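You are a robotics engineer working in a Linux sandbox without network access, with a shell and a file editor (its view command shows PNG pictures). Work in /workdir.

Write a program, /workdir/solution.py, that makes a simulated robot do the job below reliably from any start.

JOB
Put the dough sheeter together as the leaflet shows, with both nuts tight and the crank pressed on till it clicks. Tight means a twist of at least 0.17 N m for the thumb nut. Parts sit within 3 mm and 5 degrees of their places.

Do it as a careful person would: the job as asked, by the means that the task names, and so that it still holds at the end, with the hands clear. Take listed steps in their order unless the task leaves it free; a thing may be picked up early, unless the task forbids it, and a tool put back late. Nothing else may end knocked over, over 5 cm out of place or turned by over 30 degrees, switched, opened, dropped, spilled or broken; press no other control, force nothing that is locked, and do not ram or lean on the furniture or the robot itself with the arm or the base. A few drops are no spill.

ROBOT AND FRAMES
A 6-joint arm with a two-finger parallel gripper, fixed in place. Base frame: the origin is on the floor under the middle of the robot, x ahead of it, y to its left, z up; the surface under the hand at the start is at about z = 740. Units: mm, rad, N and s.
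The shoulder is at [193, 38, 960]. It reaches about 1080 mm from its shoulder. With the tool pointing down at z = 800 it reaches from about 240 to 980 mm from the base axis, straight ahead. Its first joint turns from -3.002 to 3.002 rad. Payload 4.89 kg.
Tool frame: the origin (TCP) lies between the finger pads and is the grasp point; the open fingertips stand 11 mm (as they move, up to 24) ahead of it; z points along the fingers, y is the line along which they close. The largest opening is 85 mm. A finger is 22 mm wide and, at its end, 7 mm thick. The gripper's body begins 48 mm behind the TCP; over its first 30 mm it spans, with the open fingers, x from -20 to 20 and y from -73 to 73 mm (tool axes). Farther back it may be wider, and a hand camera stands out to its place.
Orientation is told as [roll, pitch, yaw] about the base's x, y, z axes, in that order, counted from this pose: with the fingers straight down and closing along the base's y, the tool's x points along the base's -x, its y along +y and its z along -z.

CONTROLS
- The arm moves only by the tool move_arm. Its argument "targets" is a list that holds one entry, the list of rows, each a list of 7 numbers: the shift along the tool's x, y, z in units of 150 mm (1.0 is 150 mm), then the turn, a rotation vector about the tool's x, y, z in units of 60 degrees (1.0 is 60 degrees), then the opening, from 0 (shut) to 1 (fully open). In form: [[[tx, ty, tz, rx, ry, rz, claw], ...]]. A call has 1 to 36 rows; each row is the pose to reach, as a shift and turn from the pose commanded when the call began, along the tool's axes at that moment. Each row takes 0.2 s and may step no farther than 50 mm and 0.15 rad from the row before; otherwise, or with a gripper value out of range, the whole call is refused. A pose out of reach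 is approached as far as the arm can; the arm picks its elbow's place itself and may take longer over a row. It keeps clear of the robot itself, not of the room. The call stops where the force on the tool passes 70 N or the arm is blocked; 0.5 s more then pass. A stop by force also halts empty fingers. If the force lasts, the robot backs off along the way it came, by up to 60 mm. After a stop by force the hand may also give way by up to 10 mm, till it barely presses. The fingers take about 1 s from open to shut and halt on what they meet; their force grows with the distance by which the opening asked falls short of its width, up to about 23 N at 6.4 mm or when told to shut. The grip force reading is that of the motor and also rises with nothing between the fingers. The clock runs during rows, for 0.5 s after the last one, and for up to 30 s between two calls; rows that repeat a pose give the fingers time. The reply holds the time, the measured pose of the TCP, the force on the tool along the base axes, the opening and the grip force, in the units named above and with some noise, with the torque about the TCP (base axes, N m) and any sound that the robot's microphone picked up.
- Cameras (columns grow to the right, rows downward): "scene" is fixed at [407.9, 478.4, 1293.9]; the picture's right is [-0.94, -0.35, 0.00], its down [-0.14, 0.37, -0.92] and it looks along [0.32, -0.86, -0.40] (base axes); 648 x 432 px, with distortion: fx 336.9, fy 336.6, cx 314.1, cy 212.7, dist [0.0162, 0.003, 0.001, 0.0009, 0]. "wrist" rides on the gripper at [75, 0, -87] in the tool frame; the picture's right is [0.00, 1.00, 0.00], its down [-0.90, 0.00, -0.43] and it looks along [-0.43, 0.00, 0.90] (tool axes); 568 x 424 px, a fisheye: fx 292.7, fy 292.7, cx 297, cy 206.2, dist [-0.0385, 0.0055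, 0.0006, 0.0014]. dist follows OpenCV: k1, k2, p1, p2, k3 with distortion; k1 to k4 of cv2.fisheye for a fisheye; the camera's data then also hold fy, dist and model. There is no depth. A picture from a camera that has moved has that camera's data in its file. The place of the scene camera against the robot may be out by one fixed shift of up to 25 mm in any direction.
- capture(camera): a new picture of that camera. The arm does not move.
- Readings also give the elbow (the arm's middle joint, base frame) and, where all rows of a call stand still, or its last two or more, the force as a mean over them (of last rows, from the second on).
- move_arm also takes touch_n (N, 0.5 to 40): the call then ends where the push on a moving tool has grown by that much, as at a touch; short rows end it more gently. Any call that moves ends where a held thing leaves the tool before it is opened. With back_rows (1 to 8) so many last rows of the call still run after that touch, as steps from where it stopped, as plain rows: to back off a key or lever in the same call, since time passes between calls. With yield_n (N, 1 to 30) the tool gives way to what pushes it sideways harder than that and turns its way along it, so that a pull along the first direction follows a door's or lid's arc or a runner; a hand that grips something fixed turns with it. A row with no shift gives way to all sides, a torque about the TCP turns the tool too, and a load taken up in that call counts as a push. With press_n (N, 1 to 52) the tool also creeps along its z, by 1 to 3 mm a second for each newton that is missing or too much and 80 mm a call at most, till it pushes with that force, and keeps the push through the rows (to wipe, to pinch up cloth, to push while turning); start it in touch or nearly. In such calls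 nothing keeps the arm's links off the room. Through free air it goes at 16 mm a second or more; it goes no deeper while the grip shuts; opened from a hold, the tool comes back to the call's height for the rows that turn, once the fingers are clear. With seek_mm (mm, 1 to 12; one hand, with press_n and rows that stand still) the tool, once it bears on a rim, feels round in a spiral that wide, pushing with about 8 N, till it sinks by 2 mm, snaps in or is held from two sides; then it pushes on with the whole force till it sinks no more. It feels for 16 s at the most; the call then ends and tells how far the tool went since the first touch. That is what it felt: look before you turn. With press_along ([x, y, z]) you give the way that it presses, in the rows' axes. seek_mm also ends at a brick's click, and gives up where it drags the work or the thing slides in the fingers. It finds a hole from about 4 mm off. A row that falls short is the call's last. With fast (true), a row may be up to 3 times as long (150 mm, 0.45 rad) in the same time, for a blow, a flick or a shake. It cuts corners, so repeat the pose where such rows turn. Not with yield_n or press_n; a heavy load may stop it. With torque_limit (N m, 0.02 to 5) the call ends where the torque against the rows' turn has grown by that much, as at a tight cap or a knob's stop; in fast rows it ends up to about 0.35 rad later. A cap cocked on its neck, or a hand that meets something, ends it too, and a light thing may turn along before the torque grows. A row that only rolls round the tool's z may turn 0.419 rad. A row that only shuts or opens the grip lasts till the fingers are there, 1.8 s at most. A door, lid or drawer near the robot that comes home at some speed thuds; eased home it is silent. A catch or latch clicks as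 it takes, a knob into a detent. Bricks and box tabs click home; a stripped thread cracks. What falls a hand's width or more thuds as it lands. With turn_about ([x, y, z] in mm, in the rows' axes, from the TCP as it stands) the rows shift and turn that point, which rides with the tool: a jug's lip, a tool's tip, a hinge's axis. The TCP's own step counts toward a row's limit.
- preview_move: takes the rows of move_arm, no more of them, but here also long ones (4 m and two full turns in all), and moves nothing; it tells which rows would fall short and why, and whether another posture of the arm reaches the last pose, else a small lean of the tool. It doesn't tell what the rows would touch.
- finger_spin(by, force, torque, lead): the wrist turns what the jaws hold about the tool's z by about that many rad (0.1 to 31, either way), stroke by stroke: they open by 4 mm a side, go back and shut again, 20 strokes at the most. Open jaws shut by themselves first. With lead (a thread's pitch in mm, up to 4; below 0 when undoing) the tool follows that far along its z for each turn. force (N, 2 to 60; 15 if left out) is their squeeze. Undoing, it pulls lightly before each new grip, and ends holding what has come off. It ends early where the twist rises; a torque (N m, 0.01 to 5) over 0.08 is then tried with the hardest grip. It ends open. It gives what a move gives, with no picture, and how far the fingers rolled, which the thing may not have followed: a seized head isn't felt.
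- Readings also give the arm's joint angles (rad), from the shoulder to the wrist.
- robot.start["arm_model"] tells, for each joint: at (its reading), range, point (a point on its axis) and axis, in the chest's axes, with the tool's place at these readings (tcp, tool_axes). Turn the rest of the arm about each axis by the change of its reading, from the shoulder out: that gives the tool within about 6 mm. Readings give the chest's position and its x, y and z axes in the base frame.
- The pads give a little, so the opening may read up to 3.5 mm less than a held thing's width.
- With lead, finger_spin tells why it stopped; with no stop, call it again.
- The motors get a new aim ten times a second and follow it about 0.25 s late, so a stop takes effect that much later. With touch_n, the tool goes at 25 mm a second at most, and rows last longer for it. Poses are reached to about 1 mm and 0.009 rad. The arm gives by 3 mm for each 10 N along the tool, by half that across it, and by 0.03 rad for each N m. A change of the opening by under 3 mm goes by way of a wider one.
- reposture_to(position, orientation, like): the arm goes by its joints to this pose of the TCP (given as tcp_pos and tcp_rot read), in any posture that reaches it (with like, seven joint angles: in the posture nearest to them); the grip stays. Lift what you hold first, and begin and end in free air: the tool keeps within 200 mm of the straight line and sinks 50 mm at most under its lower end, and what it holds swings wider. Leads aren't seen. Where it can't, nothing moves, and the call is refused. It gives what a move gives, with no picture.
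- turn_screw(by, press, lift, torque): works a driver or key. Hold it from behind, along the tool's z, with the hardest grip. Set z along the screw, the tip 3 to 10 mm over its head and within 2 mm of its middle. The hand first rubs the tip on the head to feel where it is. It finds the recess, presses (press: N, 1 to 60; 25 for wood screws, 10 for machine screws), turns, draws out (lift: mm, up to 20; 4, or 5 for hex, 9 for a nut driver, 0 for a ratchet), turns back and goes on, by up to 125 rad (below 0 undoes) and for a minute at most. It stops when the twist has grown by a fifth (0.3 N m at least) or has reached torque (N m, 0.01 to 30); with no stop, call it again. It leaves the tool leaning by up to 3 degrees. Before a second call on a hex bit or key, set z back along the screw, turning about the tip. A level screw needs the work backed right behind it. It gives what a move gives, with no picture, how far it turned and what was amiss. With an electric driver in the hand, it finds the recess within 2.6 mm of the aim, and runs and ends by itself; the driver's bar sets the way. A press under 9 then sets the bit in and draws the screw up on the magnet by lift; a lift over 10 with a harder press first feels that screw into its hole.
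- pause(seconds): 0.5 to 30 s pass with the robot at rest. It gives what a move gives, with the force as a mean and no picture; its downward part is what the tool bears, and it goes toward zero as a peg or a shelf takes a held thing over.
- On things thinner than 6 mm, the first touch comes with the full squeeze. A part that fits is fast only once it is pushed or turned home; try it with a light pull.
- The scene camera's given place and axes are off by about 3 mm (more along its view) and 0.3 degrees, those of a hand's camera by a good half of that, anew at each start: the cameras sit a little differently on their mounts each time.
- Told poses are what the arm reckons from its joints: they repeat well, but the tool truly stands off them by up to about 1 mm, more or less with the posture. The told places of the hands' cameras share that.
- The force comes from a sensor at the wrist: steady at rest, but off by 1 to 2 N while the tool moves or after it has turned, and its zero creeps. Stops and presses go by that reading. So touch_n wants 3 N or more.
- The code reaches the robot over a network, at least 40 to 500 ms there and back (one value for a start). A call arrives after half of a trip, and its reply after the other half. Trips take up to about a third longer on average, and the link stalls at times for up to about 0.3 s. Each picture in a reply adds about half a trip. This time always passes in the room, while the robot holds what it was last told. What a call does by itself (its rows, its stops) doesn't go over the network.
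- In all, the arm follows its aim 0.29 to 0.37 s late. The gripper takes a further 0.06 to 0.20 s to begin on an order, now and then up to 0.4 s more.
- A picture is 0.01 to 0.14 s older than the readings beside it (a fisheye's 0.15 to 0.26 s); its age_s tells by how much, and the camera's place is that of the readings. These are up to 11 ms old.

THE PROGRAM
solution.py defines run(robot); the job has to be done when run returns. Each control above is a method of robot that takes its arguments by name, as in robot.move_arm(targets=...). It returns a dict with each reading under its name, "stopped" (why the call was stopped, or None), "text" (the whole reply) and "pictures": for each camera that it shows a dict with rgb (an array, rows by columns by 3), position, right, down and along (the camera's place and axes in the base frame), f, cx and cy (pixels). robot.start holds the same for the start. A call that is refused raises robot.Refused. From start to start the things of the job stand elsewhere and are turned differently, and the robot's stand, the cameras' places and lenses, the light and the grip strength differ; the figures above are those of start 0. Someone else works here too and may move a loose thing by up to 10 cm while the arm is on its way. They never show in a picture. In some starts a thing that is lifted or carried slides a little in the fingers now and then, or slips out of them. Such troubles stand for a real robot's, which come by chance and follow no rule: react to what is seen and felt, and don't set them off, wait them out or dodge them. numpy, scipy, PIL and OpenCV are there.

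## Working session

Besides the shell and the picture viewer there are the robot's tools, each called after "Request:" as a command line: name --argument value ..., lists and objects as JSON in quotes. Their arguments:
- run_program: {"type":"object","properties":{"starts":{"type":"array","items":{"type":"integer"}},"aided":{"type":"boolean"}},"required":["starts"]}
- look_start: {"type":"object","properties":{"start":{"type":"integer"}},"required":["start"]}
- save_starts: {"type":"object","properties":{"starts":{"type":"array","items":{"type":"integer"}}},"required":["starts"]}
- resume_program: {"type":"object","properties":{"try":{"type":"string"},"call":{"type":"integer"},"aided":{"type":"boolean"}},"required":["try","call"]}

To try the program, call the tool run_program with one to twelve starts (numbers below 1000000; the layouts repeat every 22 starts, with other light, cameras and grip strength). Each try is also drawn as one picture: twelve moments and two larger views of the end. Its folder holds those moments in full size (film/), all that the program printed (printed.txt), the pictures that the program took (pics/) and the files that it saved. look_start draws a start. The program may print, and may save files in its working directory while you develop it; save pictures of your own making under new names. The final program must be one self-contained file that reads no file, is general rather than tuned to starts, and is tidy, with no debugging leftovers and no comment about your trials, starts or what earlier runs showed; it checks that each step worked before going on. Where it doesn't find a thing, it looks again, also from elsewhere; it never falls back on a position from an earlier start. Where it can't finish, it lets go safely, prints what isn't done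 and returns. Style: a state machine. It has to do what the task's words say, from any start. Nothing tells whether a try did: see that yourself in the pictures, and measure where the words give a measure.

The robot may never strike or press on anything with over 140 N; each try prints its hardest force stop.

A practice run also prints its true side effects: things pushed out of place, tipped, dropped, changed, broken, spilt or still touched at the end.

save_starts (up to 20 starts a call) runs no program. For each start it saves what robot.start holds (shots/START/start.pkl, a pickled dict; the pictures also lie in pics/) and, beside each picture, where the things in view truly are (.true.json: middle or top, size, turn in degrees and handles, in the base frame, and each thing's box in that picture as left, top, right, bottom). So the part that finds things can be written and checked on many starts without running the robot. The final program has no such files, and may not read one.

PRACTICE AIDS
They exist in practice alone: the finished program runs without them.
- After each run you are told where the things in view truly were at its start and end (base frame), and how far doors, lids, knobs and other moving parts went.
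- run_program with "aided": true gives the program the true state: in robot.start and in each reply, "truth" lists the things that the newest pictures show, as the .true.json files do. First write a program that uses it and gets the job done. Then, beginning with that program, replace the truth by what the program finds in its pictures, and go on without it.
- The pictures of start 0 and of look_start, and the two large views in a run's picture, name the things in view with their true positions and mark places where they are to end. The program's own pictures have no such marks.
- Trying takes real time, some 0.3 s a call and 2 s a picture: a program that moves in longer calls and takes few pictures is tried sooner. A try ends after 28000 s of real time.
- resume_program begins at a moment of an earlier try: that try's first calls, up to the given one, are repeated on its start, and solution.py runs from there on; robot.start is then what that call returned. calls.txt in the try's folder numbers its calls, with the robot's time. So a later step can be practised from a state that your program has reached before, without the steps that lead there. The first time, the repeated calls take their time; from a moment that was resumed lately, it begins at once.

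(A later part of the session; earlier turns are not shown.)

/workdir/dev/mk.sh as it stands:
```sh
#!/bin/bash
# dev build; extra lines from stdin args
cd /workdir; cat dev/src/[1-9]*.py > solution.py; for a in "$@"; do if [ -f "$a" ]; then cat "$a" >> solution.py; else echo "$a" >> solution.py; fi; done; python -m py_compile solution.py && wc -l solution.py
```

Request:
run_program --starts '[65,66,67,68,69,70,71,72,73]'

```text
start 65: the program ran to its end; ended at 1081 s after 329 calls; force stops 0; side effects: none; picture: runs/029_start65/film.png
truly, at the start (base frame, mm): feed table middle [558.0, -469.0, 789.0], turned -133.0 degrees; take-off table middle [767.0, -406.0, 772.0], turned 75.0 degrees; flour pan middle [185.0, -809.0, 751.0], turned -128.0 degrees; bed block middle [605.0, -335.0, 751.0], turned 41.0 degrees; bed block middle [283.0, -997.0, 751.0], turned -101.0 degrees; gap block middle [640.0, -524.0, 761.0], turned -48.0 degrees; gap block middle [109.0, -977.0, 761.0], turned -147.0 degrees; top block middle [51.0, -814.0, 750.0], turned -134.0 degrees; top block middle [362.0, -841.0, 750.0], turned 64.0 degrees; plain roller middle [509.0, -311.0, 774.0], turned -42.0 degrees; drive roller middle [443.0, -271.0, 774.0], turned -32.0 degrees; finger guard middle [239.0, -865.0, 776.0], turned -135.0 degrees; cap bar middle [415.0, -769.0, 746.0], turned 16.0 degrees; cap bar middle [114.0, -750.0, 746.0], turned 1.0 degrees; thumb nut middle [540.0, -600.0, 748.0], turned -66.0 degrees; thumb nut middle [233.0, -419.0, 748.0], turned -164.0 degrees
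truly, at the end (base frame, mm): feed table middle [393.0, -627.0, 803.0], turned -135.0 degrees; take-off table middle [314.0, -547.0, 786.0], turned 45.0 degrees; flour pan middle [354.0, -586.0, 765.0], turned -135.0 degrees; bed block middle [283.0, -657.0, 811.0], turned -135.0 degrees; gap block middle [424.0, -516.0, 843.0], turned -135.0 degrees; gap block middle [283.0, -657.0, 843.0], turned -135.0 degrees; top block middle [424.0, -516.0, 875.0], turned -135.0 degrees; top block middle [284.0, -657.0, 875.0], turned 45.0 degrees; plain roller middle [353.0, -587.0, 865.0], turned 135.0 degrees; drive roller middle [342.0, -598.0, 822.0], turned -45.0 degrees; finger guard middle [374.0, -607.0, 882.0], turned -135.0 degrees; cap bar middle [283.0, -656.0, 894.0], turned 45.0 degrees; cap bar middle [423.0, -518.0, 894.0], turned 45.0 degrees; thumb nut middle [263.0, -636.0, 908.0], turned -114.0 degrees; thumb nut middle [403.0, -496.0, 908.0], turned 175.0 degrees; crank middle [238.0, -703.0, 795.0], turned -44.0 degrees
right cap bar: it has been moved
The dough sheeter is put together.

start 66: the program ran to its end; ended at 1155 s after 345 calls; force stops 0; side effects: none; picture: runs/029_start66/film.png
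truly, at the start (base frame, mm): feed table middle [756.0, -345.0, 789.0], turned -127.0 degrees; take-off table middle [663.0, -314.0, 772.0], turned -137.0 degrees; flour pan middle [441.0, -848.0, 751.0], turned -174.0 degrees; bed block middle [878.0, -218.0, 751.0], turned -4.0 degrees; bed block middle [271.0, -442.0, 751.0], turned 109.0 degrees; gap block middle [878.0, -363.0, 761.0], turned 41.0 degrees; gap block middle [223.0, -497.0, 761.0], turned -96.0 degrees; top block middle [350.0, -623.0, 750.0], turned 172.0 degrees; top block middle [152.0, -543.0, 750.0], turned -11.0 degrees; plain roller middle [656.0, -180.0, 774.0], turned -44.0 degrees; drive roller middle [592.0, -138.0, 774.0], turned -34.0 degrees; finger guard middle [391.0, -669.0, 776.0], turned -136.0 degrees; cap bar middle [166.0, -607.0, 746.0], turned 131.0 degrees; cap bar middle [109.0, -691.0, 746.0], turned 59.0 degrees; thumb nut middle [430.0, -279.0, 748.0], turned -2.0 degrees; thumb nut middle [332.0, -542.0, 748.0], turned -139.0 degrees
truly, at the end (base frame, mm): feed table middle [535.0, -485.0, 803.0], turned 45.0 degrees; take-off table middle [456.0, -406.0, 786.0], turned -135.0 degrees; flour pan middle [495.0, -445.0, 765.0], turned -135.0 degrees; bed block middle [425.0, -516.0, 811.0], turned 45.0 degrees; gap block middle [425.0, -516.0, 843.0], turned 45.0 degrees; gap block middle [565.0, -375.0, 843.0], turned -135.0 degrees; top block middle [425.0, -516.0, 875.0], turned -135.0 degrees; top block middle [565.0, -376.0, 875.0], turned 44.0 degrees; plain roller middle [495.0, -446.0, 865.0], turned 135.0 degrees; drive roller middle [484.0, -457.0, 822.0], turned -45.0 degrees; finger guard middle [515.0, -466.0, 882.0], turned -135.0 degrees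; cap bar middle [565.0, -376.0, 894.0], turned -135.0 degrees; cap bar middle [425.0, -515.0, 894.0], turned 45.0 degrees; thumb nut middle [544.0, -355.0, 908.0], turned -36.0 degrees; thumb nut middle [404.0, -495.0, 908.0], turned -172.0 degrees; crank middle [380.0, -562.0, 795.0], turned -44.0 degrees
flour pan: stopped in row 1: the held thing left the tool; the commanded pose is now the measured one
right cap bar: stopped in row 16: the held thing left the tool; the commanded pose is now the measured one
The dough sheeter is put together.

start 67: the program ran to its end; ended at 1033 s after 315 calls; force stops 0; side effects: none; picture: runs/029_start67/film.png
truly, at the start (base frame, mm): feed table middle [788.0, -372.0, 789.0], turned 121.0 degrees; take-off table middle [645.0, -275.0, 772.0], turned -135.0 degrees; flour pan middle [338.0, -623.0, 751.0], turned -130.0 degrees; bed block middle [861.0, -163.0, 751.0], turned -46.0 degrees; bed block middle [164.0, -669.0, 751.0], turned -59.0 degrees; gap block middle [869.0, -300.0, 761.0], turned -7.0 degrees; gap block middle [437.0, -828.0, 761.0], turned -75.0 degrees; top block middle [200.0, -489.0, 750.0], turned -157.0 degrees; top block middle [465.0, -735.0, 750.0], turned -170.0 degrees; plain roller middle [662.0, -136.0, 774.0], turned -43.0 degrees; drive roller middle [597.0, -95.0, 774.0], turned -33.0 degrees; finger guard middle [389.0, -707.0, 776.0], turned -135.0 degrees; cap bar middle [315.0, -524.0, 746.0], turned -161.0 degrees; cap bar middle [303.0, -799.0, 746.0], turned 45.0 degrees; thumb nut middle [241.0, -537.0, 748.0], turned 165.0 degrees; thumb nut middle [167.0, -598.0, 748.0], turned -66.0 degrees
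truly, at the end (base frame, mm): feed table middle [534.0, -486.0, 803.0], turned 45.0 degrees; take-off table middle [455.0, -405.0, 786.0], turned 45.0 degrees; bed block middle [426.0, -516.0, 811.0], turned -135.0 degrees; gap block middle [425.0, -516.0, 843.0], turned -135.0 degrees; top block middle [566.0, -375.0, 875.0], turned -135.0 degrees; top block middle [426.0, -516.0, 875.0], turned -135.0 degrees; plain roller middle [495.0, -446.0, 865.0], turned -45.0 degrees; drive roller middle [484.0, -457.0, 822.0], turned -45.0 degrees; finger guard middle [515.0, -466.0, 882.0], turned -135.0 degrees; cap bar middle [565.0, -375.0, 894.0], turned -135.0 degrees; cap bar middle [425.0, -516.0, 894.0], turned 45.0 degrees; thumb nut middle [544.0, -355.0, 908.0], turned 177.0 degrees; thumb nut middle [404.0, -495.0, 908.0], turned -61.0 degrees; crank middle [380.0, -562.0, 795.0], turned -44.0 degrees; guard rest middle [385.0, -714.0, 751.0], turned -135.0 degrees; sheeter frame middle [495.0, -445.0, 825.0], turned -135.0 degrees
take-off table: it has been moved
The dough sheeter is put together.

start 68: the program ran to its end; ended at 1215 s after 310 calls; force stops 0; side effects: none; picture: runs/029_start68/film.png
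truly, at the start (base frame, mm): feed table middle [777.0, -595.0, 789.0], turned 159.0 degrees; take-off table middle [692.0, -469.0, 772.0], turned -125.0 degrees; flour pan middle [268.0, -851.0, 751.0], turned 49.0 degrees; bed block middle [850.0, -364.0, 751.0], turned -33.0 degrees; bed block middle [289.0, -671.0, 751.0], turned -153.0 degrees; gap block middle [816.0, -511.0, 761.0], turned 50.0 degrees; gap block middle [337.0, -725.0, 761.0], turned 15.0 degrees; top block middle [348.0, -524.0, 750.0], turned 19.0 degrees; top block middle [116.0, -910.0, 750.0], turned -125.0 degrees; plain roller middle [593.0, -365.0, 774.0], turned -47.0 degrees; drive roller middle [531.0, -320.0, 774.0], turned -37.0 degrees; finger guard middle [367.0, -904.0, 776.0], turned -131.0 degrees; cap bar middle [156.0, -692.0, 746.0], turned 110.0 degrees; cap bar middle [167.0, -819.0, 746.0], turned -47.0 degrees; thumb nut middle [643.0, -674.0, 748.0], turned 46.0 degrees; thumb nut middle [535.0, -748.0, 748.0], turned 86.0 degrees
truly, at the end (base frame, mm): feed table middle [499.0, -662.0, 803.0], turned 45.0 degrees; take-off table middle [420.0, -583.0, 786.0], turned -135.0 degrees; flour pan middle [460.0, -622.0, 765.0], turned 45.0 degrees; bed block middle [389.0, -693.0, 811.0], turned -135.0 degrees; gap block middle [389.0, -693.0, 843.0], turned 45.0 degrees; gap block middle [530.0, -552.0, 843.0], turned -135.0 degrees; top block middle [530.0, -552.0, 875.0], turned 45.0 degrees; top block middle [390.0, -692.0, 875.0], turned -135.0 degrees; plain roller middle [460.0, -622.0, 865.0], turned -45.0 degrees; drive roller middle [449.0, -634.0, 822.0], turned -45.0 degrees; finger guard middle [480.0, -642.0, 882.0], turned -135.0 degrees; cap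 bar middle [529.0, -553.0, 894.0], turned -135.0 degrees; cap bar middle [390.0, -692.0, 894.0], turned 45.0 degrees; thumb nut middle [369.0, -672.0, 908.0], turned 8.0 degrees; thumb nut middle [509.0, -532.0, 908.0], turned 78.0 degrees; crank middle [344.0, -738.0, 795.0], turned -44.0 degrees
The dough sheeter is put together.

start 69: the program ran to its end; ended at 1149 s after 317 calls; force stops 0; side effects: none; picture: runs/029_start69/film.png
truly, at the start (base frame, mm): feed table middle [707.0, -425.0, 789.0], turned -48.0 degrees; take-off table middle [614.0, -516.0, 772.0], turned 51.0 degrees; flour pan middle [199.0, -746.0, 751.0], turned -136.0 degrees; bed block middle [546.0, -433.0, 751.0], turned -37.0 degrees; bed block middle [446.0, -638.0, 751.0], turned 107.0 degrees; gap block middle [740.0, -331.0, 761.0], turned -149.0 degrees; gap block middle [356.0, -806.0, 761.0], turned -123.0 degrees; top block middle [62.0, -849.0, 750.0], turned -94.0 degrees; top block middle [37.0, -739.0, 750.0], turned -73.0 degrees; plain roller middle [560.0, -267.0, 774.0], turned -62.0 degrees; drive roller middle [511.0, -207.0, 774.0], turned -52.0 degrees; finger guard middle [234.0, -799.0, 776.0], turned -137.0 degrees; cap bar middle [133.0, -520.0, 746.0], turned -125.0 degrees; cap bar middle [91.0, -653.0, 746.0], turned -110.0 degrees; thumb nut middle [236.0, -375.0, 748.0], turned 79.0 degrees; thumb nut middle [169.0, -607.0, 748.0], turned 170.0 degrees
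truly, at the end (base frame, mm): feed table middle [394.0, -556.0, 803.0], turned -135.0 degrees; take-off table middle [315.0, -477.0, 786.0], turned 45.0 degrees; flour pan middle [354.0, -516.0, 765.0], turned 45.0 degrees; bed block middle [284.0, -586.0, 811.0], turned -135.0 degrees; gap block middle [424.0, -446.0, 843.0], turned -135.0 degrees; gap block middle [283.0, -587.0, 843.0], turned -135.0 degrees; top block middle [284.0, -586.0, 875.0], turned -135.0 degrees; top block middle [424.0, -446.0, 875.0], turned 45.0 degrees; plain roller middle [354.0, -516.0, 865.0], turned -45.0 degrees; drive roller middle [343.0, -527.0, 822.0], turned -45.0 degrees; finger guard middle [374.0, -537.0, 882.0], turned -135.0 degrees; cap bar middle [423.0, -445.0, 894.0], turned -135.0 degrees; cap bar middle [283.0, -586.0, 894.0], turned -135.0 degrees; thumb nut middle [403.0, -426.0, 908.0], turned 71.0 degrees; thumb nut middle [263.0, -566.0, 908.0], turned 148.0 degrees; crank middle [238.0, -632.0, 795.0], turned -38.0 degrees
take-off table: it has been moved
The dough sheeter is put together.

start 70: the program ran to its end; ended at 1091 s after 325 calls; force stops 0; side effects: none; picture: runs/029_start70/film.png
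truly, at the start (base frame, mm): feed table middle [703.0, -513.0, 789.0], turned -47.0 degrees; take-off table middle [616.0, -413.0, 772.0], turned -133.0 degrees; flour pan middle [246.0, -775.0, 751.0], turned -135.0 degrees; bed block middle [797.0, -404.0, 751.0], turned -130.0 degrees; bed block middle [482.0, -772.0, 751.0], turned 169.0 degrees; gap block middle [526.0, -708.0, 761.0], turned 152.0 degrees; gap block middle [101.0, -638.0, 761.0], turned -51.0 degrees; top block middle [120.0, -885.0, 750.0], turned -6.0 degrees; top block middle [151.0, -725.0, 750.0], turned 167.0 degrees; plain roller middle [563.0, -310.0, 774.0], turned -47.0 degrees; drive roller middle [501.0, -265.0, 774.0], turned -37.0 degrees; finger guard middle [254.0, -867.0, 776.0], turned -143.0 degrees; cap bar middle [225.0, -659.0, 746.0], turned -147.0 degrees; cap bar middle [324.0, -958.0, 746.0], turned 145.0 degrees; thumb nut middle [148.0, -600.0, 748.0], turned -145.0 degrees; thumb nut middle [260.0, -544.0, 748.0], turned -59.0 degrees
truly, at the end (base frame, mm): feed table middle [464.0, -627.0, 803.0], turned -135.0 degrees; take-off table middle [385.0, -548.0, 786.0], turned -135.0 degrees; flour pan middle [424.0, -586.0, 765.0], turned -135.0 degrees; bed block middle [354.0, -657.0, 811.0], turned -135.0 degrees; gap block middle [354.0, -657.0, 843.0], turned -135.0 degrees; top block middle [354.0, -657.0, 875.0], turned 45.0 degrees; top block middle [494.0, -517.0, 875.0], turned -136.0 degrees; plain roller middle [425.0, -586.0, 865.0], turned 135.0 degrees; drive roller middle [413.0, -598.0, 822.0], turned -45.0 degrees; finger guard middle [444.0, -607.0, 882.0], turned -135.0 degrees; cap bar middle [494.0, -517.0, 894.0], turned -135.0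 degrees; cap bar middle [354.0, -657.0, 894.0], turned -135.0 degrees; thumb nut middle [334.0, -636.0, 908.0], turned -152.0 degrees; thumb nut middle [474.0, -496.0, 908.0], turned -61.0 degrees; crank middle [309.0, -703.0, 795.0], turned -43.0 degrees; sheeter frame middle [424.0, -587.0, 825.0], turned -135.0 degrees
take-off table: the fingers didn't get hold of it
The dough sheeter is put together.

start 71: the program ran to its end; ended at 1119 s after 333 calls; force stops 0; side effects: none; picture: runs/029_start71/film.png
truly, at the start (base frame, mm): feed table middle [874.0, -367.0, 789.0], turned -131.0 degrees; take-off table middle [762.0, -337.0, 772.0], turned 43.0 degrees; flour pan middle [410.0, -717.0, 751.0], turned -122.0 degrees; bed block middle [777.0, -461.0, 751.0], turned -2.0 degrees; bed block middle [398.0, -449.0, 751.0], turned -121.0 degrees; gap block middle [1042.0, -355.0, 761.0], turned -123.0 degrees; gap block middle [639.0, -702.0, 761.0], turned -106.0 degrees; top block middle [361.0, -579.0, 750.0], turned 21.0 degrees; top block middle [539.0, -892.0, 750.0], turned 14.0 degrees; plain roller middle [715.0, -264.0, 774.0], turned -48.0 degrees; drive roller middle [654.0, -218.0, 774.0], turned -38.0 degrees; finger guard middle [453.0, -790.0, 776.0], turned -140.0 degrees; cap bar middle [143.0, -697.0, 746.0], turned 3.0 degrees; cap bar middle [320.0, -674.0, 746.0], turned 124.0 degrees; thumb nut middle [695.0, -604.0, 748.0], turned -6.0 degrees; thumb nut middle [257.0, -532.0, 748.0], turned -159.0 degrees
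truly, at the end (base frame, mm): feed table middle [606.0, -556.0, 803.0], turned 45.0 degrees; take-off table middle [526.0, -477.0, 786.0], turned -135.0 degrees; flour pan middle [566.0, -516.0, 765.0], turned -135.0 degrees; bed block middle [496.0, -586.0, 811.0], turned 45.0 degrees; gap block middle [496.0, -587.0, 843.0], turned -135.0 degrees; gap block middle [636.0, -446.0, 843.0], turned -135.0 degrees; top block middle [636.0, -446.0, 875.0], turned 44.0 degrees; top block middle [496.0, -586.0, 875.0], turned 45.0 degrees; plain roller middle [566.0, -516.0, 865.0], turned -45.0 degrees; drive roller middle [555.0, -527.0, 822.0], turned -45.0 degrees; finger guard middle [586.0, -537.0, 882.0], turned -135.0 degrees; cap bar middle [636.0, -446.0, 894.0], turned 45.0 degrees; cap bar middle [495.0, -586.0, 894.0], turned -135.0 degrees; thumb nut middle [475.0, -566.0, 908.0], turned -40.0 degrees; thumb nut middle [615.0, -426.0, 908.0], turned -161.0 degrees; crank middle [450.0, -632.0, 795.0], turned 134.0 degrees
feed table: it has been moved
The dough sheeter is put together.

start 72: the program ran to its end; ended at 1065 s after 293 calls; force stops 0; side effects: none; picture: runs/029_start72/film.png
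truly, at the start (base frame, mm): feed table middle [561.0, -608.0, 789.0], turned -141.0 degrees; take-off table middle [644.0, -383.0, 772.0], turned -21.0 degrees; flour pan middle [258.0, -705.0, 751.0], turned -131.0 degrees; bed block middle [768.0, -288.0, 751.0], turned 135.0 degrees; bed block middle [427.0, -785.0, 751.0], turned 119.0 degrees; gap block middle [788.0, -440.0, 761.0], turned -42.0 degrees; gap block middle [328.0, -361.0, 761.0], turned 164.0 degrees; top block middle [121.0, -792.0, 750.0], turned -61.0 degrees; top block middle [39.0, -807.0, 750.0], turned -24.0 degrees; plain roller middle [583.0, -227.0, 774.0], turned -44.0 degrees; drive roller middle [518.0, -186.0, 774.0], turned -34.0 degrees; finger guard middle [318.0, -778.0, 776.0], turned -135.0 degrees; cap bar middle [191.0, -477.0, 746.0], turned 116.0 degrees; cap bar middle [151.0, -664.0, 746.0], turned 66.0 degrees; thumb nut middle [178.0, -587.0, 748.0], turned -27.0 degrees; thumb nut middle [433.0, -710.0, 748.0], turned -41.0 degrees
truly, at the end (base frame, mm): feed table middle [464.0, -556.0, 803.0], turned 45.0 degrees; take-off table middle [385.0, -477.0, 786.0], turned -135.0 degrees; bed block middle [354.0, -587.0, 811.0], turned -135.0 degrees; gap block middle [354.0, -586.0, 843.0], turned -135.0 degrees; top block middle [494.0, -446.0, 875.0], turned 45.0 degrees; top block middle [354.0, -586.0, 875.0], turned 46.0 degrees; plain roller middle [424.0, -516.0, 865.0], turned 135.0 degrees; drive roller middle [413.0, -528.0, 822.0], turned 135.0 degrees; finger guard middle [445.0, -536.0, 882.0], turned -135.0 degrees; cap bar middle [495.0, -446.0, 894.0], turned -135.0 degrees; cap bar middle [354.0, -586.0, 894.0], turned 45.0 degrees; thumb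 nut middle [474.0, -426.0, 908.0], turned -15.0 degrees; thumb nut middle [334.0, -566.0, 908.0], turned -75.0 degrees; crank middle [308.0, -632.0, 795.0], turned 135.0 degrees; guard rest middle [319.0, -779.0, 751.0], turned -135.0 degrees; sheeter frame middle [424.0, -516.0, 825.0], turned -135.0 degrees
The dough sheeter is put together.

start 73: the program ran to its end; ended at 1168 s after 306 calls; force stops 0; side effects: none; picture: runs/029_start73/film.png
truly, at the start (base frame, mm): feed table middle [785.0, -329.0, 789.0], turned -120.0 degrees; take-off table middle [627.0, -247.0, 772.0], turned -134.0 degrees; flour pan middle [448.0, -671.0, 751.0], turned 46.0 degrees; bed block middle [800.0, -144.0, 751.0], turned 47.0 degrees; bed block middle [309.0, -299.0, 751.0], turned -77.0 degrees; gap block middle [666.0, -463.0, 761.0], turned -1.0 degrees; gap block middle [226.0, -669.0, 761.0], turned 114.0 degrees; top block middle [147.0, -720.0, 750.0], turned -44.0 degrees; top block middle [-17.0, -667.0, 750.0], turned 100.0 degrees; plain roller middle [589.0, -167.0, 774.0], turned -47.0 degrees; drive roller middle [527.0, -122.0, 774.0], turned -37.0 degrees; finger guard middle [327.0, -704.0, 776.0], turned -134.0 degrees; cap bar middle [284.0, -610.0, 746.0], turned 34.0 degrees; cap bar middle [187.0, -493.0, 746.0], turned -79.0 degrees; thumb nut middle [138.0, -443.0, 748.0], turned 2.0 degrees; thumb nut middle [240.0, -384.0, 748.0], turned -135.0 degrees
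truly, at the end (base frame, mm): feed table middle [464.0, -485.0, 803.0], turned 45.0 degrees; take-off table middle [385.0, -405.0, 786.0], turned 45.0 degrees; bed block middle [354.0, -516.0, 811.0], turned 45.0 degrees; gap block middle [355.0, -516.0, 843.0], turned 45.0 degrees; top block middle [354.0, -515.0, 875.0], turned 45.0 degrees; top block middle [494.0, -375.0, 875.0], turned 45.0 degrees; plain roller middle [424.0, -445.0, 865.0], turned -45.0 degrees; drive roller middle [413.0, -456.0, 822.0], turned -45.0 degrees; finger guard middle [444.0, -466.0, 882.0], turned -135.0 degrees; cap bar middle [354.0, -515.0, 894.0], turned 45.0 degrees; cap bar middle [494.0, -375.0, 894.0], turned -135.0 degrees; thumb nut middle [334.0, -495.0, 908.0], turned -21.0 degrees; thumb nut middle [474.0, -355.0, 908.0], turned -139.0 degrees; crank middle [309.0, -561.0, 795.0], turned 135.0 degrees; sheeter frame middle [424.0, -445.0, 825.0], turned -135.0 degrees; guard rest middle [328.0, -705.0, 751.0], turned -134.0 degrees
The dough sheeter is put together.
```

View /workdir/runs/029_start66/film.png

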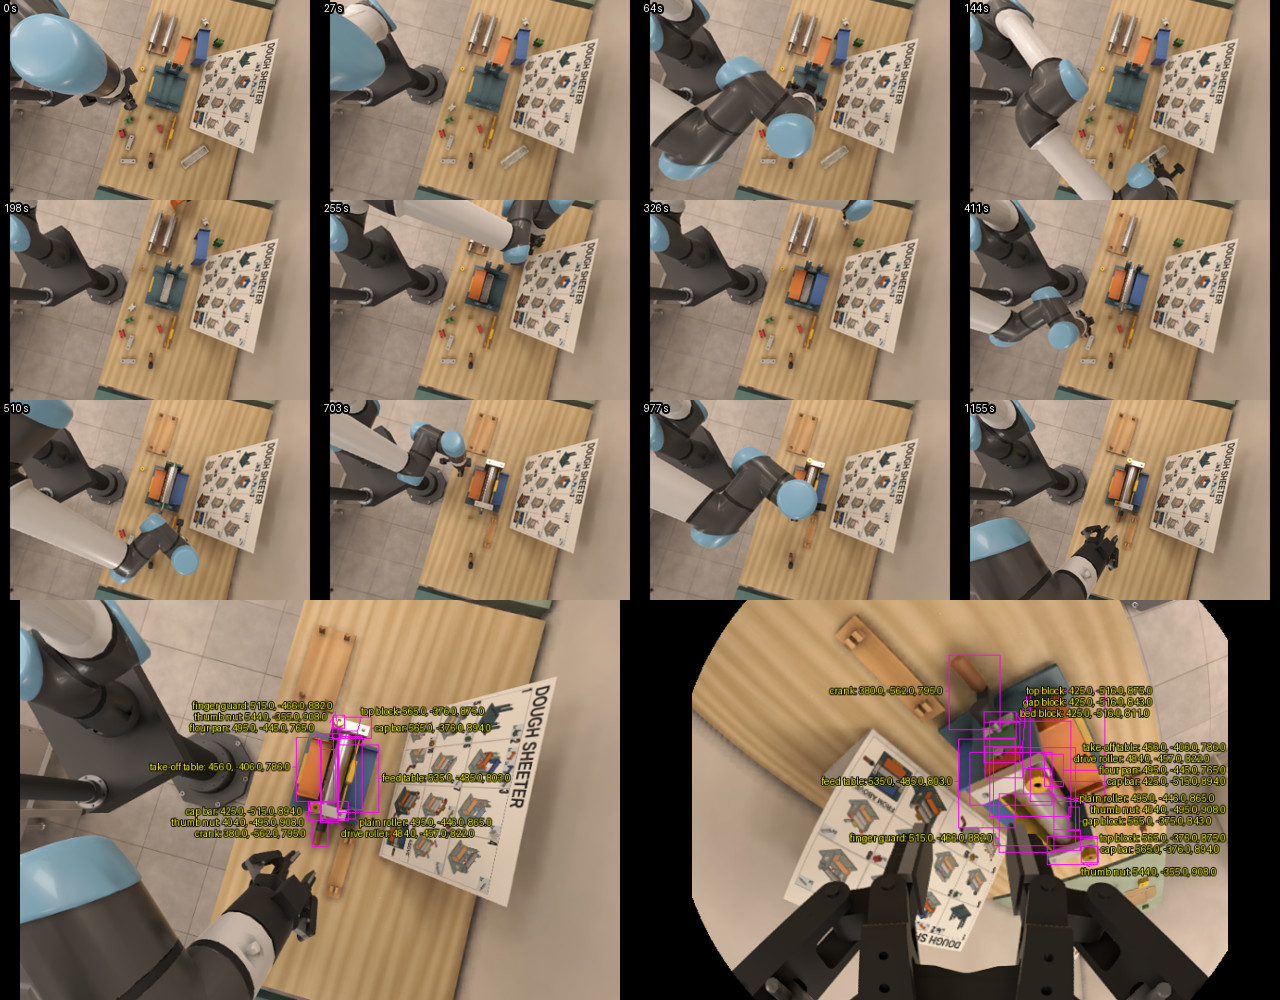

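```bash
cd /workdir; ls runs/029_start66 runs/029_start66/film; tail -32 runs/029_start66/calls.txt | cut -c1-200; df -h /workdir | tail -1
```

```text
runs/029_start66:
calls.txt
film
film.png
pics
printed.txt
solution.py

runs/029_start66/film:
00_0s.png
01_27s.png
02_64s.png
03_144s.png
04_198s.png
05_255s.png
06_326s.png
07_411s.png
08_510s.png
09_703s.png
10_977s.png
11_1155s.png
314 1077.5 s move_arm
315 1079.4 s move_arm
316 1079.5 s capture
317 1084.2 s move_arm
318 1084.3 s capture
319 1093.4 s move_arm
320 1093.4 s capture
321 1096.7 s move_arm
322 1098.6 s move_arm
323 1100.3 s move_arm
324 1106.9 s move_arm
325 1110.5 s move_arm
326 1112.2 s move_arm
327 1114.2 s move_arm
328 1116.9 s move_arm
329 1117.0 s capture
330 1121.1 s move_arm
331 1121.2 s capture
332 1124.5 s move_arm
333 1126.4 s move_arm
334 1128.1 s move_arm
335 1133.3 s move_arm
336 1133.4 s capture
337 1134.8 s move_arm
338 1138.2 s move_arm
339 1142.3 s move_arm
340 1144.0 s move_arm
341 1145.9 s move_arm
342 1146.0 s capture
343 1152.8 s move_arm
344 1152.9 s capture
345 1155.0 s move_arm
/dev/vda        252G  9.1G   73G  12% /
```

```bash
cd /workdir/dev; ./mk.sh; cd ..; python -c "import runpy; runpy.run_path('solution.py')"
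```

```text
1784 solution.py
```

Request:
run_program --starts '[74,75,76,77,78,79,80,81,82]'

```text
start 74: the program ran to its end; ended at 1328 s after 408 calls; force stops 0; side effects: none; picture: runs/030_start74/film.png
truly, at the start (base frame, mm): feed table middle [614.0, -571.0, 789.0], turned -116.0 degrees; take-off table middle [781.0, -412.0, 772.0], turned -77.0 degrees; flour pan middle [310.0, -703.0, 751.0], turned -127.0 degrees; bed block middle [732.0, -257.0, 751.0], turned -170.0 degrees; bed block middle [189.0, -704.0, 751.0], turned -45.0 degrees; gap block middle [767.0, -186.0, 761.0], turned -20.0 degrees; gap block middle [501.0, -667.0, 761.0], turned 136.0 degrees; top block middle [237.0, -660.0, 750.0], turned -115.0 degrees; top block middle [283.0, -621.0, 750.0], turned 53.0 degrees; plain roller middle [605.0, -225.0, 774.0], turned -42.0 degrees; drive roller middle [539.0, -186.0, 774.0], turned -32.0 degrees; finger guard middle [399.0, -756.0, 776.0], turned -143.0 degrees; cap bar middle [206.0, -575.0, 746.0], turned 155.0 degrees; cap bar middle [316.0, -395.0, 746.0], turned 148.0 degrees; thumb nut middle [396.0, -309.0, 748.0], turned -139.0 degrees; thumb nut middle [110.0, -566.0, 748.0], turned 70.0 degrees
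truly, at the end (base frame, mm): feed table middle [464.0, -556.0, 803.0], turned -135.0 degrees; take-off table middle [385.0, -476.0, 786.0], turned 45.0 degrees; flour pan middle [424.0, -516.0, 765.0], turned -135.0 degrees; bed block middle [354.0, -587.0, 811.0], turned -135.0 degrees; gap block middle [495.0, -446.0, 843.0], turned -135.0 degrees; gap block middle [354.0, -586.0, 843.0], turned -135.0 degrees; top block middle [354.0, -586.0, 875.0], turned -135.0 degrees; top block middle [495.0, -446.0, 875.0], turned -135.0 degrees; plain roller middle [425.0, -516.0, 865.0], turned 135.0 degrees; drive roller middle [414.0, -527.0, 822.0], turned -45.0 degrees; finger guard middle [444.0, -537.0, 882.0], turned -135.0 degrees; cap bar middle [355.0, -587.0, 894.0], turned -135.0 degrees; cap bar middle [495.0, -447.0, 894.0], turned -135.0 degrees; thumb nut middle [474.0, -426.0, 908.0], turned 178.0 degrees; thumb nut middle [334.0, -566.0, 908.0], turned 99.0 degrees; crank middle [309.0, -632.0, 795.0], turned 133.0 degrees
take-off table: stopped in row 11: the held thing left the tool; the commanded pose is now the measured one
right gap block: stopped in row 7: the held thing left the tool; the commanded pose is now the measured one
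left top block: stopped in row 10: the held thing left the tool; the commanded pose is now the measured one
crank: it has slid far in the fingers
crank: it has slid far in the fingers
The dough sheeter is put together.

start 75: the program ran to its end; ended at 1148 s after 332 calls; force stops 0; side effects: none; picture: runs/030_start75/film.png
truly, at the start (base frame, mm): feed table middle [786.0, -493.0, 789.0], turned 73.0 degrees; take-off table middle [710.0, -375.0, 772.0], turned -134.0 degrees; flour pan middle [371.0, -751.0, 751.0], turned -135.0 degrees; bed block middle [903.0, -351.0, 751.0], turned -166.0 degrees; bed block middle [217.0, -703.0, 751.0], turned -114.0 degrees; gap block middle [823.0, -363.0, 761.0], turned -134.0 degrees; gap block middle [296.0, -864.0, 761.0], turned 138.0 degrees; top block middle [665.0, -685.0, 750.0], turned 12.0 degrees; top block middle [284.0, -723.0, 750.0], turned -69.0 degrees; plain roller middle [678.0, -272.0, 774.0], turned -46.0 degrees; drive roller middle [614.0, -228.0, 774.0], turned -35.0 degrees; finger guard middle [511.0, -799.0, 776.0], turned -130.0 degrees; cap bar middle [415.0, -422.0, 746.0], turned 137.0 degrees; cap bar middle [354.0, -658.0, 746.0], turned 163.0 degrees; thumb nut middle [555.0, -368.0, 748.0], turned 125.0 degrees; thumb nut middle [702.0, -601.0, 748.0], turned -84.0 degrees
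truly, at the end (base frame, mm): feed table middle [571.0, -591.0, 803.0], turned 45.0 degrees; take-off table middle [491.0, -512.0, 786.0], turned 45.0 degrees; flour pan middle [530.0, -552.0, 765.0], turned -135.0 degrees; bed block middle [460.0, -622.0, 811.0], turned -135.0 degrees; gap block middle [601.0, -481.0, 843.0], turned -135.0 degrees; gap block middle [460.0, -622.0, 843.0], turned -135.0 degrees; top block middle [460.0, -622.0, 875.0], turned 45.0 degrees; top block middle [601.0, -482.0, 875.0], turned 45.0 degrees; plain roller middle [530.0, -552.0, 865.0], turned 135.0 degrees; drive roller middle [520.0, -563.0, 822.0], turned -45.0 degrees; finger guard middle [550.0, -571.0, 882.0], turned -135.0 degrees; cap bar middle [600.0, -481.0, 894.0], turned -135.0 degrees; cap bar middle [460.0, -622.0, 894.0], turned -135.0 degrees; thumb nut middle [580.0, -461.0, 908.0], turned 112.0 degrees; thumb nut middle [440.0, -601.0, 908.0], turned -101.0 degrees; crank middle [415.0, -667.0, 795.0], turned 133.0 degrees
right gap block: it has been moved
The dough sheeter is put together.

start 76: the program ran to its end; ended at 1245 s after 371 calls; force stops 0; side effects: none; picture: runs/030_start76/film.png
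truly, at the start (base frame, mm): feed table middle [745.0, -533.0, 789.0], turned -26.0 degrees; take-off table middle [651.0, -432.0, 772.0], turned 52.0 degrees; flour pan middle [349.0, -803.0, 751.0], turned -135.0 degrees; bed block middle [799.0, -318.0, 751.0], turned -36.0 degrees; bed block middle [535.0, -777.0, 751.0], turned 108.0 degrees; gap block middle [895.0, -438.0, 761.0], turned -129.0 degrees; gap block middle [158.0, -633.0, 761.0], turned -41.0 degrees; top block middle [234.0, -880.0, 750.0], turned 73.0 degrees; top block middle [448.0, -883.0, 750.0], turned 24.0 degrees; plain roller middle [619.0, -325.0, 774.0], turned -38.0 degrees; drive roller middle [550.0, -290.0, 774.0], turned -28.0 degrees; finger guard middle [391.0, -845.0, 776.0], turned -133.0 degrees; cap bar middle [288.0, -615.0, 746.0], turned -106.0 degrees; cap bar middle [208.0, -689.0, 746.0], turned -101.0 degrees; thumb nut middle [640.0, -726.0, 748.0], turned 33.0 degrees; thumb nut middle [397.0, -433.0, 748.0], turned -91.0 degrees
truly, at the end (base frame, mm): feed table middle [535.0, -627.0, 803.0], turned -135.0 degrees; take-off table middle [455.0, -547.0, 786.0], turned -135.0 degrees; flour pan middle [495.0, -587.0, 765.0], turned -135.0 degrees; bed block middle [425.0, -657.0, 811.0], turned 45.0 degrees; gap block middle [425.0, -657.0, 843.0], turned -135.0 degrees; gap block middle [566.0, -517.0, 843.0], turned 45.0 degrees; top block middle [565.0, -517.0, 875.0], turned 45.0 degrees; top block middle [425.0, -657.0, 875.0], turned 45.0 degrees; plain roller middle [495.0, -587.0, 865.0], turned 135.0 degrees; drive roller middle [484.0, -598.0, 822.0], turned -45.0 degrees; finger guard middle [515.0, -607.0, 882.0], turned -135.0 degrees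; cap bar middle [565.0, -516.0, 894.0], turned -135.0 degrees; cap bar middle [425.0, -657.0, 894.0], turned -135.0 degrees; thumb nut middle [404.0, -636.0, 908.0], turned 15.0 degrees; thumb nut middle [544.0, -496.0, 908.0], turned -111.0 degrees; crank middle [379.0, -702.0, 795.0], turned -44.0 degrees
left bed block: it has been moved
The dough sheeter is put together.

start 77: the program ran to its end; ended at 1042 s after 298 calls; force stops 0; side effects: none; picture: runs/030_start77/film.png
truly, at the start (base frame, mm): feed table middle [784.0, -511.0, 789.0], turned 36.0 degrees; take-off table middle [702.0, -401.0, 772.0], turned 68.0 degrees; flour pan middle [246.0, -812.0, 751.0], turned -119.0 degrees; bed block middle [796.0, -271.0, 751.0], turned -85.0 degrees; bed block middle [241.0, -714.0, 751.0], turned -34.0 degrees; gap block middle [677.0, -579.0, 761.0], turned -105.0 degrees; gap block middle [114.0, -905.0, 761.0], turned 12.0 degrees; top block middle [452.0, -823.0, 750.0], turned 73.0 degrees; top block middle [156.0, -631.0, 750.0], turned 27.0 degrees; plain roller middle [555.0, -319.0, 774.0], turned -40.0 degrees; drive roller middle [487.0, -282.0, 774.0], turned -30.0 degrees; finger guard middle [318.0, -849.0, 776.0], turned -135.0 degrees; cap bar middle [219.0, -657.0, 746.0], turned -48.0 degrees; cap bar middle [336.0, -450.0, 746.0], turned -19.0 degrees; thumb nut middle [114.0, -659.0, 748.0], turned -19.0 degrees; thumb nut middle [182.0, -568.0, 748.0], turned -2.0 degrees
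truly, at the end (base frame, mm): feed table middle [464.0, -627.0, 803.0], turned -135.0 degrees; take-off table middle [385.0, -548.0, 786.0], turned 45.0 degrees; flour pan middle [425.0, -587.0, 765.0], turned -135.0 degrees; bed block middle [354.0, -657.0, 811.0], turned -135.0 degrees; gap block middle [494.0, -516.0, 843.0], turned -135.0 degrees; gap block middle [354.0, -657.0, 843.0], turned 45.0 degrees; top block middle [354.0, -657.0, 875.0], turned 45.0 degrees; top block middle [494.0, -516.0, 875.0], turned 45.0 degrees; plain roller middle [424.0, -587.0, 865.0], turned 135.0 degrees; drive roller middle [413.0, -598.0, 822.0], turned -45.0 degrees; finger guard middle [444.0, -607.0, 882.0], turned -135.0 degrees; cap bar middle [354.0, -657.0, 894.0], turned 45.0 degrees; cap bar middle [494.0, -516.0, 894.0], turned 45.0 degrees; thumb nut middle [334.0, -636.0, 908.0], turned -18.0 degrees; thumb nut middle [474.0, -496.0, 908.0], turned 8.0 degrees; crank middle [309.0, -703.0, 795.0], turned -44.0 degrees
The dough sheeter is put together.

start 78: the program ran to its end; ended at 1119 s after 322 calls; force stops 0; side effects: none; picture: runs/030_start78/film.png
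truly, at the start (base frame, mm): feed table middle [706.0, -423.0, 789.0], turned -105.0 degrees; take-off table middle [609.0, -333.0, 772.0], turned -131.0 degrees; flour pan middle [324.0, -664.0, 751.0], turned -124.0 degrees; bed block middle [805.0, -525.0, 751.0], turned 58.0 degrees; bed block middle [247.0, -517.0, 751.0], turned 65.0 degrees; gap block middle [796.0, -181.0, 761.0], turned 84.0 degrees; gap block middle [229.0, -618.0, 761.0], turned 132.0 degrees; top block middle [533.0, -607.0, 750.0], turned -14.0 degrees; top block middle [160.0, -717.0, 750.0], turned 11.0 degrees; plain roller middle [646.0, -176.0, 774.0], turned -48.0 degrees; drive roller middle [585.0, -130.0, 774.0], turned -38.0 degrees; finger guard middle [369.0, -759.0, 776.0], turned -150.0 degrees; cap bar middle [282.0, -434.0, 746.0], turned -167.0 degrees; cap bar middle [197.0, -539.0, 746.0], turned -141.0 degrees; thumb nut middle [432.0, -249.0, 748.0], turned 136.0 degrees; thumb nut middle [126.0, -546.0, 748.0], turned -7.0 degrees
truly, at the end (base frame, mm): feed table middle [499.0, -521.0, 803.0], turned -135.0 degrees; take-off table middle [421.0, -441.0, 786.0], turned 45.0 degrees; flour pan middle [460.0, -481.0, 765.0], turned -135.0 degrees; bed block middle [390.0, -552.0, 811.0], turned 45.0 degrees; gap block middle [390.0, -551.0, 843.0], turned 45.0 degrees; gap block middle [530.0, -411.0, 843.0], turned -135.0 degrees; top block middle [390.0, -551.0, 875.0], turned -135.0 degrees; top block middle [530.0, -411.0, 875.0], turned 45.0 degrees; plain roller middle [459.0, -481.0, 865.0], turned 135.0 degrees; drive roller middle [449.0, -492.0, 822.0], turned -45.0 degrees; finger guard middle [479.0, -501.0, 882.0], turned -135.0 degrees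; cap bar middle [530.0, -411.0, 894.0], turned -135.0 degrees; cap bar middle [390.0, -550.0, 894.0], turned -135.0 degrees; thumb nut middle [509.0, -390.0, 908.0], turned 101.0 degrees; thumb nut middle [369.0, -530.0, 908.0], turned -16.0 degrees; crank middle [344.0, -597.0, 795.0], turned 134.0 degrees
left gap block: it has been moved
The dough sheeter is put together.

start 79: the program ran to its end; ended at 1224 s after 348 calls; force stops 0; side effects: none; picture: runs/030_start79/film.png
truly, at the start (base frame, mm): feed table middle [916.0, -400.0, 789.0], turned 140.0 degrees; take-off table middle [722.0, -371.0, 772.0], turned -139.0 degrees; flour pan middle [723.0, -600.0, 751.0], turned -140.0 degrees; bed block middle [925.0, -264.0, 751.0], turned -131.0 degrees; bed block middle [619.0, -706.0, 751.0], turned 170.0 degrees; gap block middle [853.0, -455.0, 761.0], turned -7.0 degrees; gap block middle [308.0, -761.0, 761.0], turned -107.0 degrees; top block middle [477.0, -344.0, 750.0], turned 58.0 degrees; top block middle [390.0, -483.0, 750.0], turned -59.0 degrees; plain roller middle [725.0, -241.0, 774.0], turned -38.0 degrees; drive roller middle [657.0, -206.0, 774.0], turned -28.0 degrees; finger guard middle [436.0, -796.0, 776.0], turned -118.0 degrees; cap bar middle [382.0, -627.0, 746.0], turned 157.0 degrees; cap bar middle [213.0, -781.0, 746.0], turned 51.0 degrees; thumb nut middle [612.0, -359.0, 748.0], turned 126.0 degrees; thumb nut middle [459.0, -435.0, 748.0], turned 135.0 degrees
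truly, at the end (base frame, mm): feed table middle [605.0, -556.0, 803.0], turned 45.0 degrees; take-off table middle [527.0, -477.0, 786.0], turned 45.0 degrees; bed block middle [496.0, -586.0, 811.0], turned -135.0 degrees; gap block middle [495.0, -587.0, 843.0], turned 45.0 degrees; top block middle [636.0, -446.0, 875.0], turned 45.0 degrees; top block middle [495.0, -586.0, 875.0], turned -135.0 degrees; plain roller middle [566.0, -516.0, 865.0], turned -45.0 degrees; drive roller middle [555.0, -527.0, 822.0], turned -45.0 degrees; finger guard middle [585.0, -537.0, 882.0], turned -135.0 degrees; cap bar middle [636.0, -445.0, 894.0], turned -135.0 degrees; cap bar middle [495.0, -586.0, 894.0], turned 45.0 degrees; thumb nut middle [475.0, -566.0, 908.0], turned 3.0 degrees; thumb nut middle [615.0, -426.0, 908.0], turned 110.0 degrees; crank middle [450.0, -632.0, 795.0], turned 131.0 degrees; sheeter frame middle [566.0, -516.0, 825.0], turned -135.0 degrees; guard rest middle [438.0, -797.0, 751.0], turned -118.0 degrees
flour pan: stopped in row 30: the held thing left the tool; the commanded pose is now the measured one
left bed block: stopped in row 5: the held thing left the tool; the commanded pose is now the measured one
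right bed block: stopped in row 10: the held thing left the tool; the commanded pose is now the measured one
right bed block: stopped in row 9: the held thing left the tool; the commanded pose is now the measured one
The dough sheeter is put together.

start 80: the program ran to its end; ended at 1169 s after 330 calls; force stops 0; side effects: none; picture: runs/030_start80/film.png
truly, at the start (base frame, mm): feed table middle [831.0, -338.0, 789.0], turned 119.0 degrees; take-off table middle [894.0, -252.0, 772.0], turned -45.0 degrees; flour pan middle [344.0, -635.0, 751.0], turned -126.0 degrees; bed block middle [817.0, -125.0, 751.0], turned 151.0 degrees; bed block middle [386.0, -495.0, 751.0], turned -81.0 degrees; gap block middle [753.0, -488.0, 761.0], turned -129.0 degrees; gap block middle [634.0, -613.0, 761.0], turned 167.0 degrees; top block middle [113.0, -647.0, 750.0], turned -142.0 degrees; top block middle [240.0, -740.0, 750.0], turned -23.0 degrees; plain roller middle [689.0, -123.0, 774.0], turned -45.0 degrees; drive roller middle [626.0, -80.0, 774.0], turned -35.0 degrees; finger guard middle [433.0, -720.0, 776.0], turned -146.0 degrees; cap bar middle [218.0, -430.0, 746.0], turned 135.0 degrees; cap bar middle [299.0, -456.0, 746.0], turned -35.0 degrees; thumb nut middle [513.0, -219.0, 748.0], turned -174.0 degrees; thumb nut middle [393.0, -322.0, 748.0], turned 33.0 degrees
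truly, at the end (base frame, mm): feed table middle [570.0, -450.0, 803.0], turned -135.0 degrees; take-off table middle [490.0, -370.0, 786.0], turned 45.0 degrees; flour pan middle [530.0, -410.0, 765.0], turned 45.0 degrees; bed block middle [461.0, -480.0, 811.0], turned 45.0 degrees; bed block middle [601.0, -340.0, 811.0], turned -135.0 degrees; gap block middle [460.0, -481.0, 843.0], turned -135.0 degrees; gap block middle [601.0, -340.0, 843.0], turned -135.0 degrees; top block middle [601.0, -340.0, 875.0], turned -135.0 degrees; top block middle [461.0, -480.0, 875.0], turned 44.0 degrees; plain roller middle [531.0, -410.0, 865.0], turned -45.0 degrees; drive roller middle [520.0, -421.0, 822.0], turned -45.0 degrees; finger guard middle [550.0, -430.0, 882.0], turned 45.0 degrees; cap bar middle [600.0, -340.0, 894.0], turned -135.0 degrees; cap bar middle [461.0, -479.0, 894.0], turned 45.0 degrees; thumb nut middle [440.0, -460.0, 908.0], turned 132.0 degrees; thumb nut middle [580.0, -320.0, 908.0], turned 28.0 degrees
flour pan: it has been moved
The dough sheeter is put together.

start 81: the program ran to its end; ended at 1171 s after 353 calls; force stops 0; side effects: none; picture: runs/030_start81/film.png
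truly, at the start (base frame, mm): feed table middle [654.0, -488.0, 789.0], turned -131.0 degrees; take-off table middle [632.0, -396.0, 772.0], turned -135.0 degrees; flour pan middle [273.0, -801.0, 751.0], turned -129.0 degrees; bed block middle [712.0, -534.0, 751.0], turned -32.0 degrees; bed block middle [129.0, -642.0, 751.0], turned 24.0 degrees; gap block middle [765.0, -310.0, 761.0], turned -49.0 degrees; gap block middle [95.0, -924.0, 761.0], turned 177.0 degrees; top block middle [249.0, -973.0, 750.0], turned -178.0 degrees; top block middle [395.0, -885.0, 750.0], turned -91.0 degrees; plain roller middle [562.0, -339.0, 774.0], turned -52.0 degrees; drive roller middle [504.0, -289.0, 774.0], turned -42.0 degrees; finger guard middle [316.0, -849.0, 776.0], turned -135.0 degrees; cap bar middle [223.0, -691.0, 746.0], turned 152.0 degrees; cap bar middle [149.0, -784.0, 746.0], turned -71.0 degrees; thumb nut middle [545.0, -710.0, 748.0], turned 152.0 degrees; thumb nut middle [455.0, -768.0, 748.0], turned 109.0 degrees
truly, at the end (base frame, mm): feed table middle [464.0, -627.0, 803.0], turned 45.0 degrees; take-off table middle [385.0, -547.0, 786.0], turned 45.0 degrees; flour pan middle [424.0, -586.0, 765.0], turned 45.0 degrees; bed block middle [354.0, -657.0, 811.0], turned 45.0 degrees; gap block middle [495.0, -516.0, 843.0], turned -135.0 degrees; gap block middle [354.0, -657.0, 843.0], turned -135.0 degrees; top block middle [354.0, -657.0, 875.0], turned -135.0 degrees; top block middle [494.0, -516.0, 875.0], turned -135.0 degrees; plain roller middle [425.0, -586.0, 865.0], turned 135.0 degrees; drive roller middle [413.0, -598.0, 822.0], turned -45.0 degrees; finger guard middle [445.0, -607.0, 882.0], turned -135.0 degrees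; cap bar middle [494.0, -516.0, 894.0], turned -135.0 degrees; cap bar middle [354.0, -657.0, 894.0], turned 45.0 degrees; thumb nut middle [474.0, -496.0, 908.0], turned 130.0 degrees; thumb nut middle [334.0, -636.0, 908.0], turned 72.0 degrees; crank middle [309.0, -702.0, 795.0], turned 125.0 degrees
The dough sheeter is put together.

start 82: the program ran to its end; ended at 1166 s after 327 calls; force stops 0; side effects: none; picture: runs/030_start82/film.png
truly, at the start (base frame, mm): feed table middle [838.0, -366.0, 789.0], turned 36.0 degrees; take-off table middle [729.0, -335.0, 772.0], turned -131.0 degrees; flour pan middle [470.0, -829.0, 751.0], turned 55.0 degrees; bed block middle [928.0, -276.0, 751.0], turned 157.0 degrees; bed block middle [309.0, -526.0, 751.0], turned -6.0 degrees; gap block middle [969.0, -390.0, 761.0], turned 21.0 degrees; gap block middle [353.0, -684.0, 761.0], turned -176.0 degrees; top block middle [473.0, -331.0, 750.0], turned 135.0 degrees; top block middle [272.0, -630.0, 750.0], turned -67.0 degrees; plain roller middle [691.0, -214.0, 774.0], turned -36.0 degrees; drive roller middle [621.0, -182.0, 774.0], turned -25.0 degrees; finger guard middle [424.0, -743.0, 776.0], turned -135.0 degrees; cap bar middle [372.0, -407.0, 746.0], turned 79.0 degrees; cap bar middle [402.0, -618.0, 746.0], turned 104.0 degrees; thumb nut middle [664.0, -588.0, 748.0], turned -174.0 degrees; thumb nut middle [191.0, -620.0, 748.0], turned 103.0 degrees
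truly, at the end (base frame, mm): feed table middle [570.0, -521.0, 803.0], turned -135.0 degrees; take-off table middle [490.0, -442.0, 786.0], turned 45.0 degrees; bed block middle [460.0, -551.0, 811.0], turned 45.0 degrees; gap block middle [460.0, -550.0, 843.0], turned 45.0 degrees; top block middle [600.0, -411.0, 875.0], turned -135.0 degrees; top block middle [460.0, -551.0, 875.0], turned 45.0 degrees; plain roller middle [530.0, -481.0, 865.0], turned 135.0 degrees; drive roller middle [519.0, -492.0, 822.0], turned -45.0 degrees; finger guard middle [550.0, -501.0, 882.0], turned -135.0 degrees; cap bar middle [601.0, -411.0, 894.0], turned 45.0 degrees; cap bar middle [460.0, -550.0, 894.0], turned 45.0 degrees; thumb nut middle [440.0, -530.0, 908.0], turned 142.0 degrees; thumb nut middle [580.0, -390.0, 908.0], turned 130.0 degrees; crank middle [414.0, -596.0, 795.0], turned 134.0 degrees; sheeter frame middle [530.0, -481.0, 825.0], turned -135.0 degrees; guard rest middle [425.0, -744.0, 751.0], turned -135.0 degrees
The dough sheeter is put together.
```

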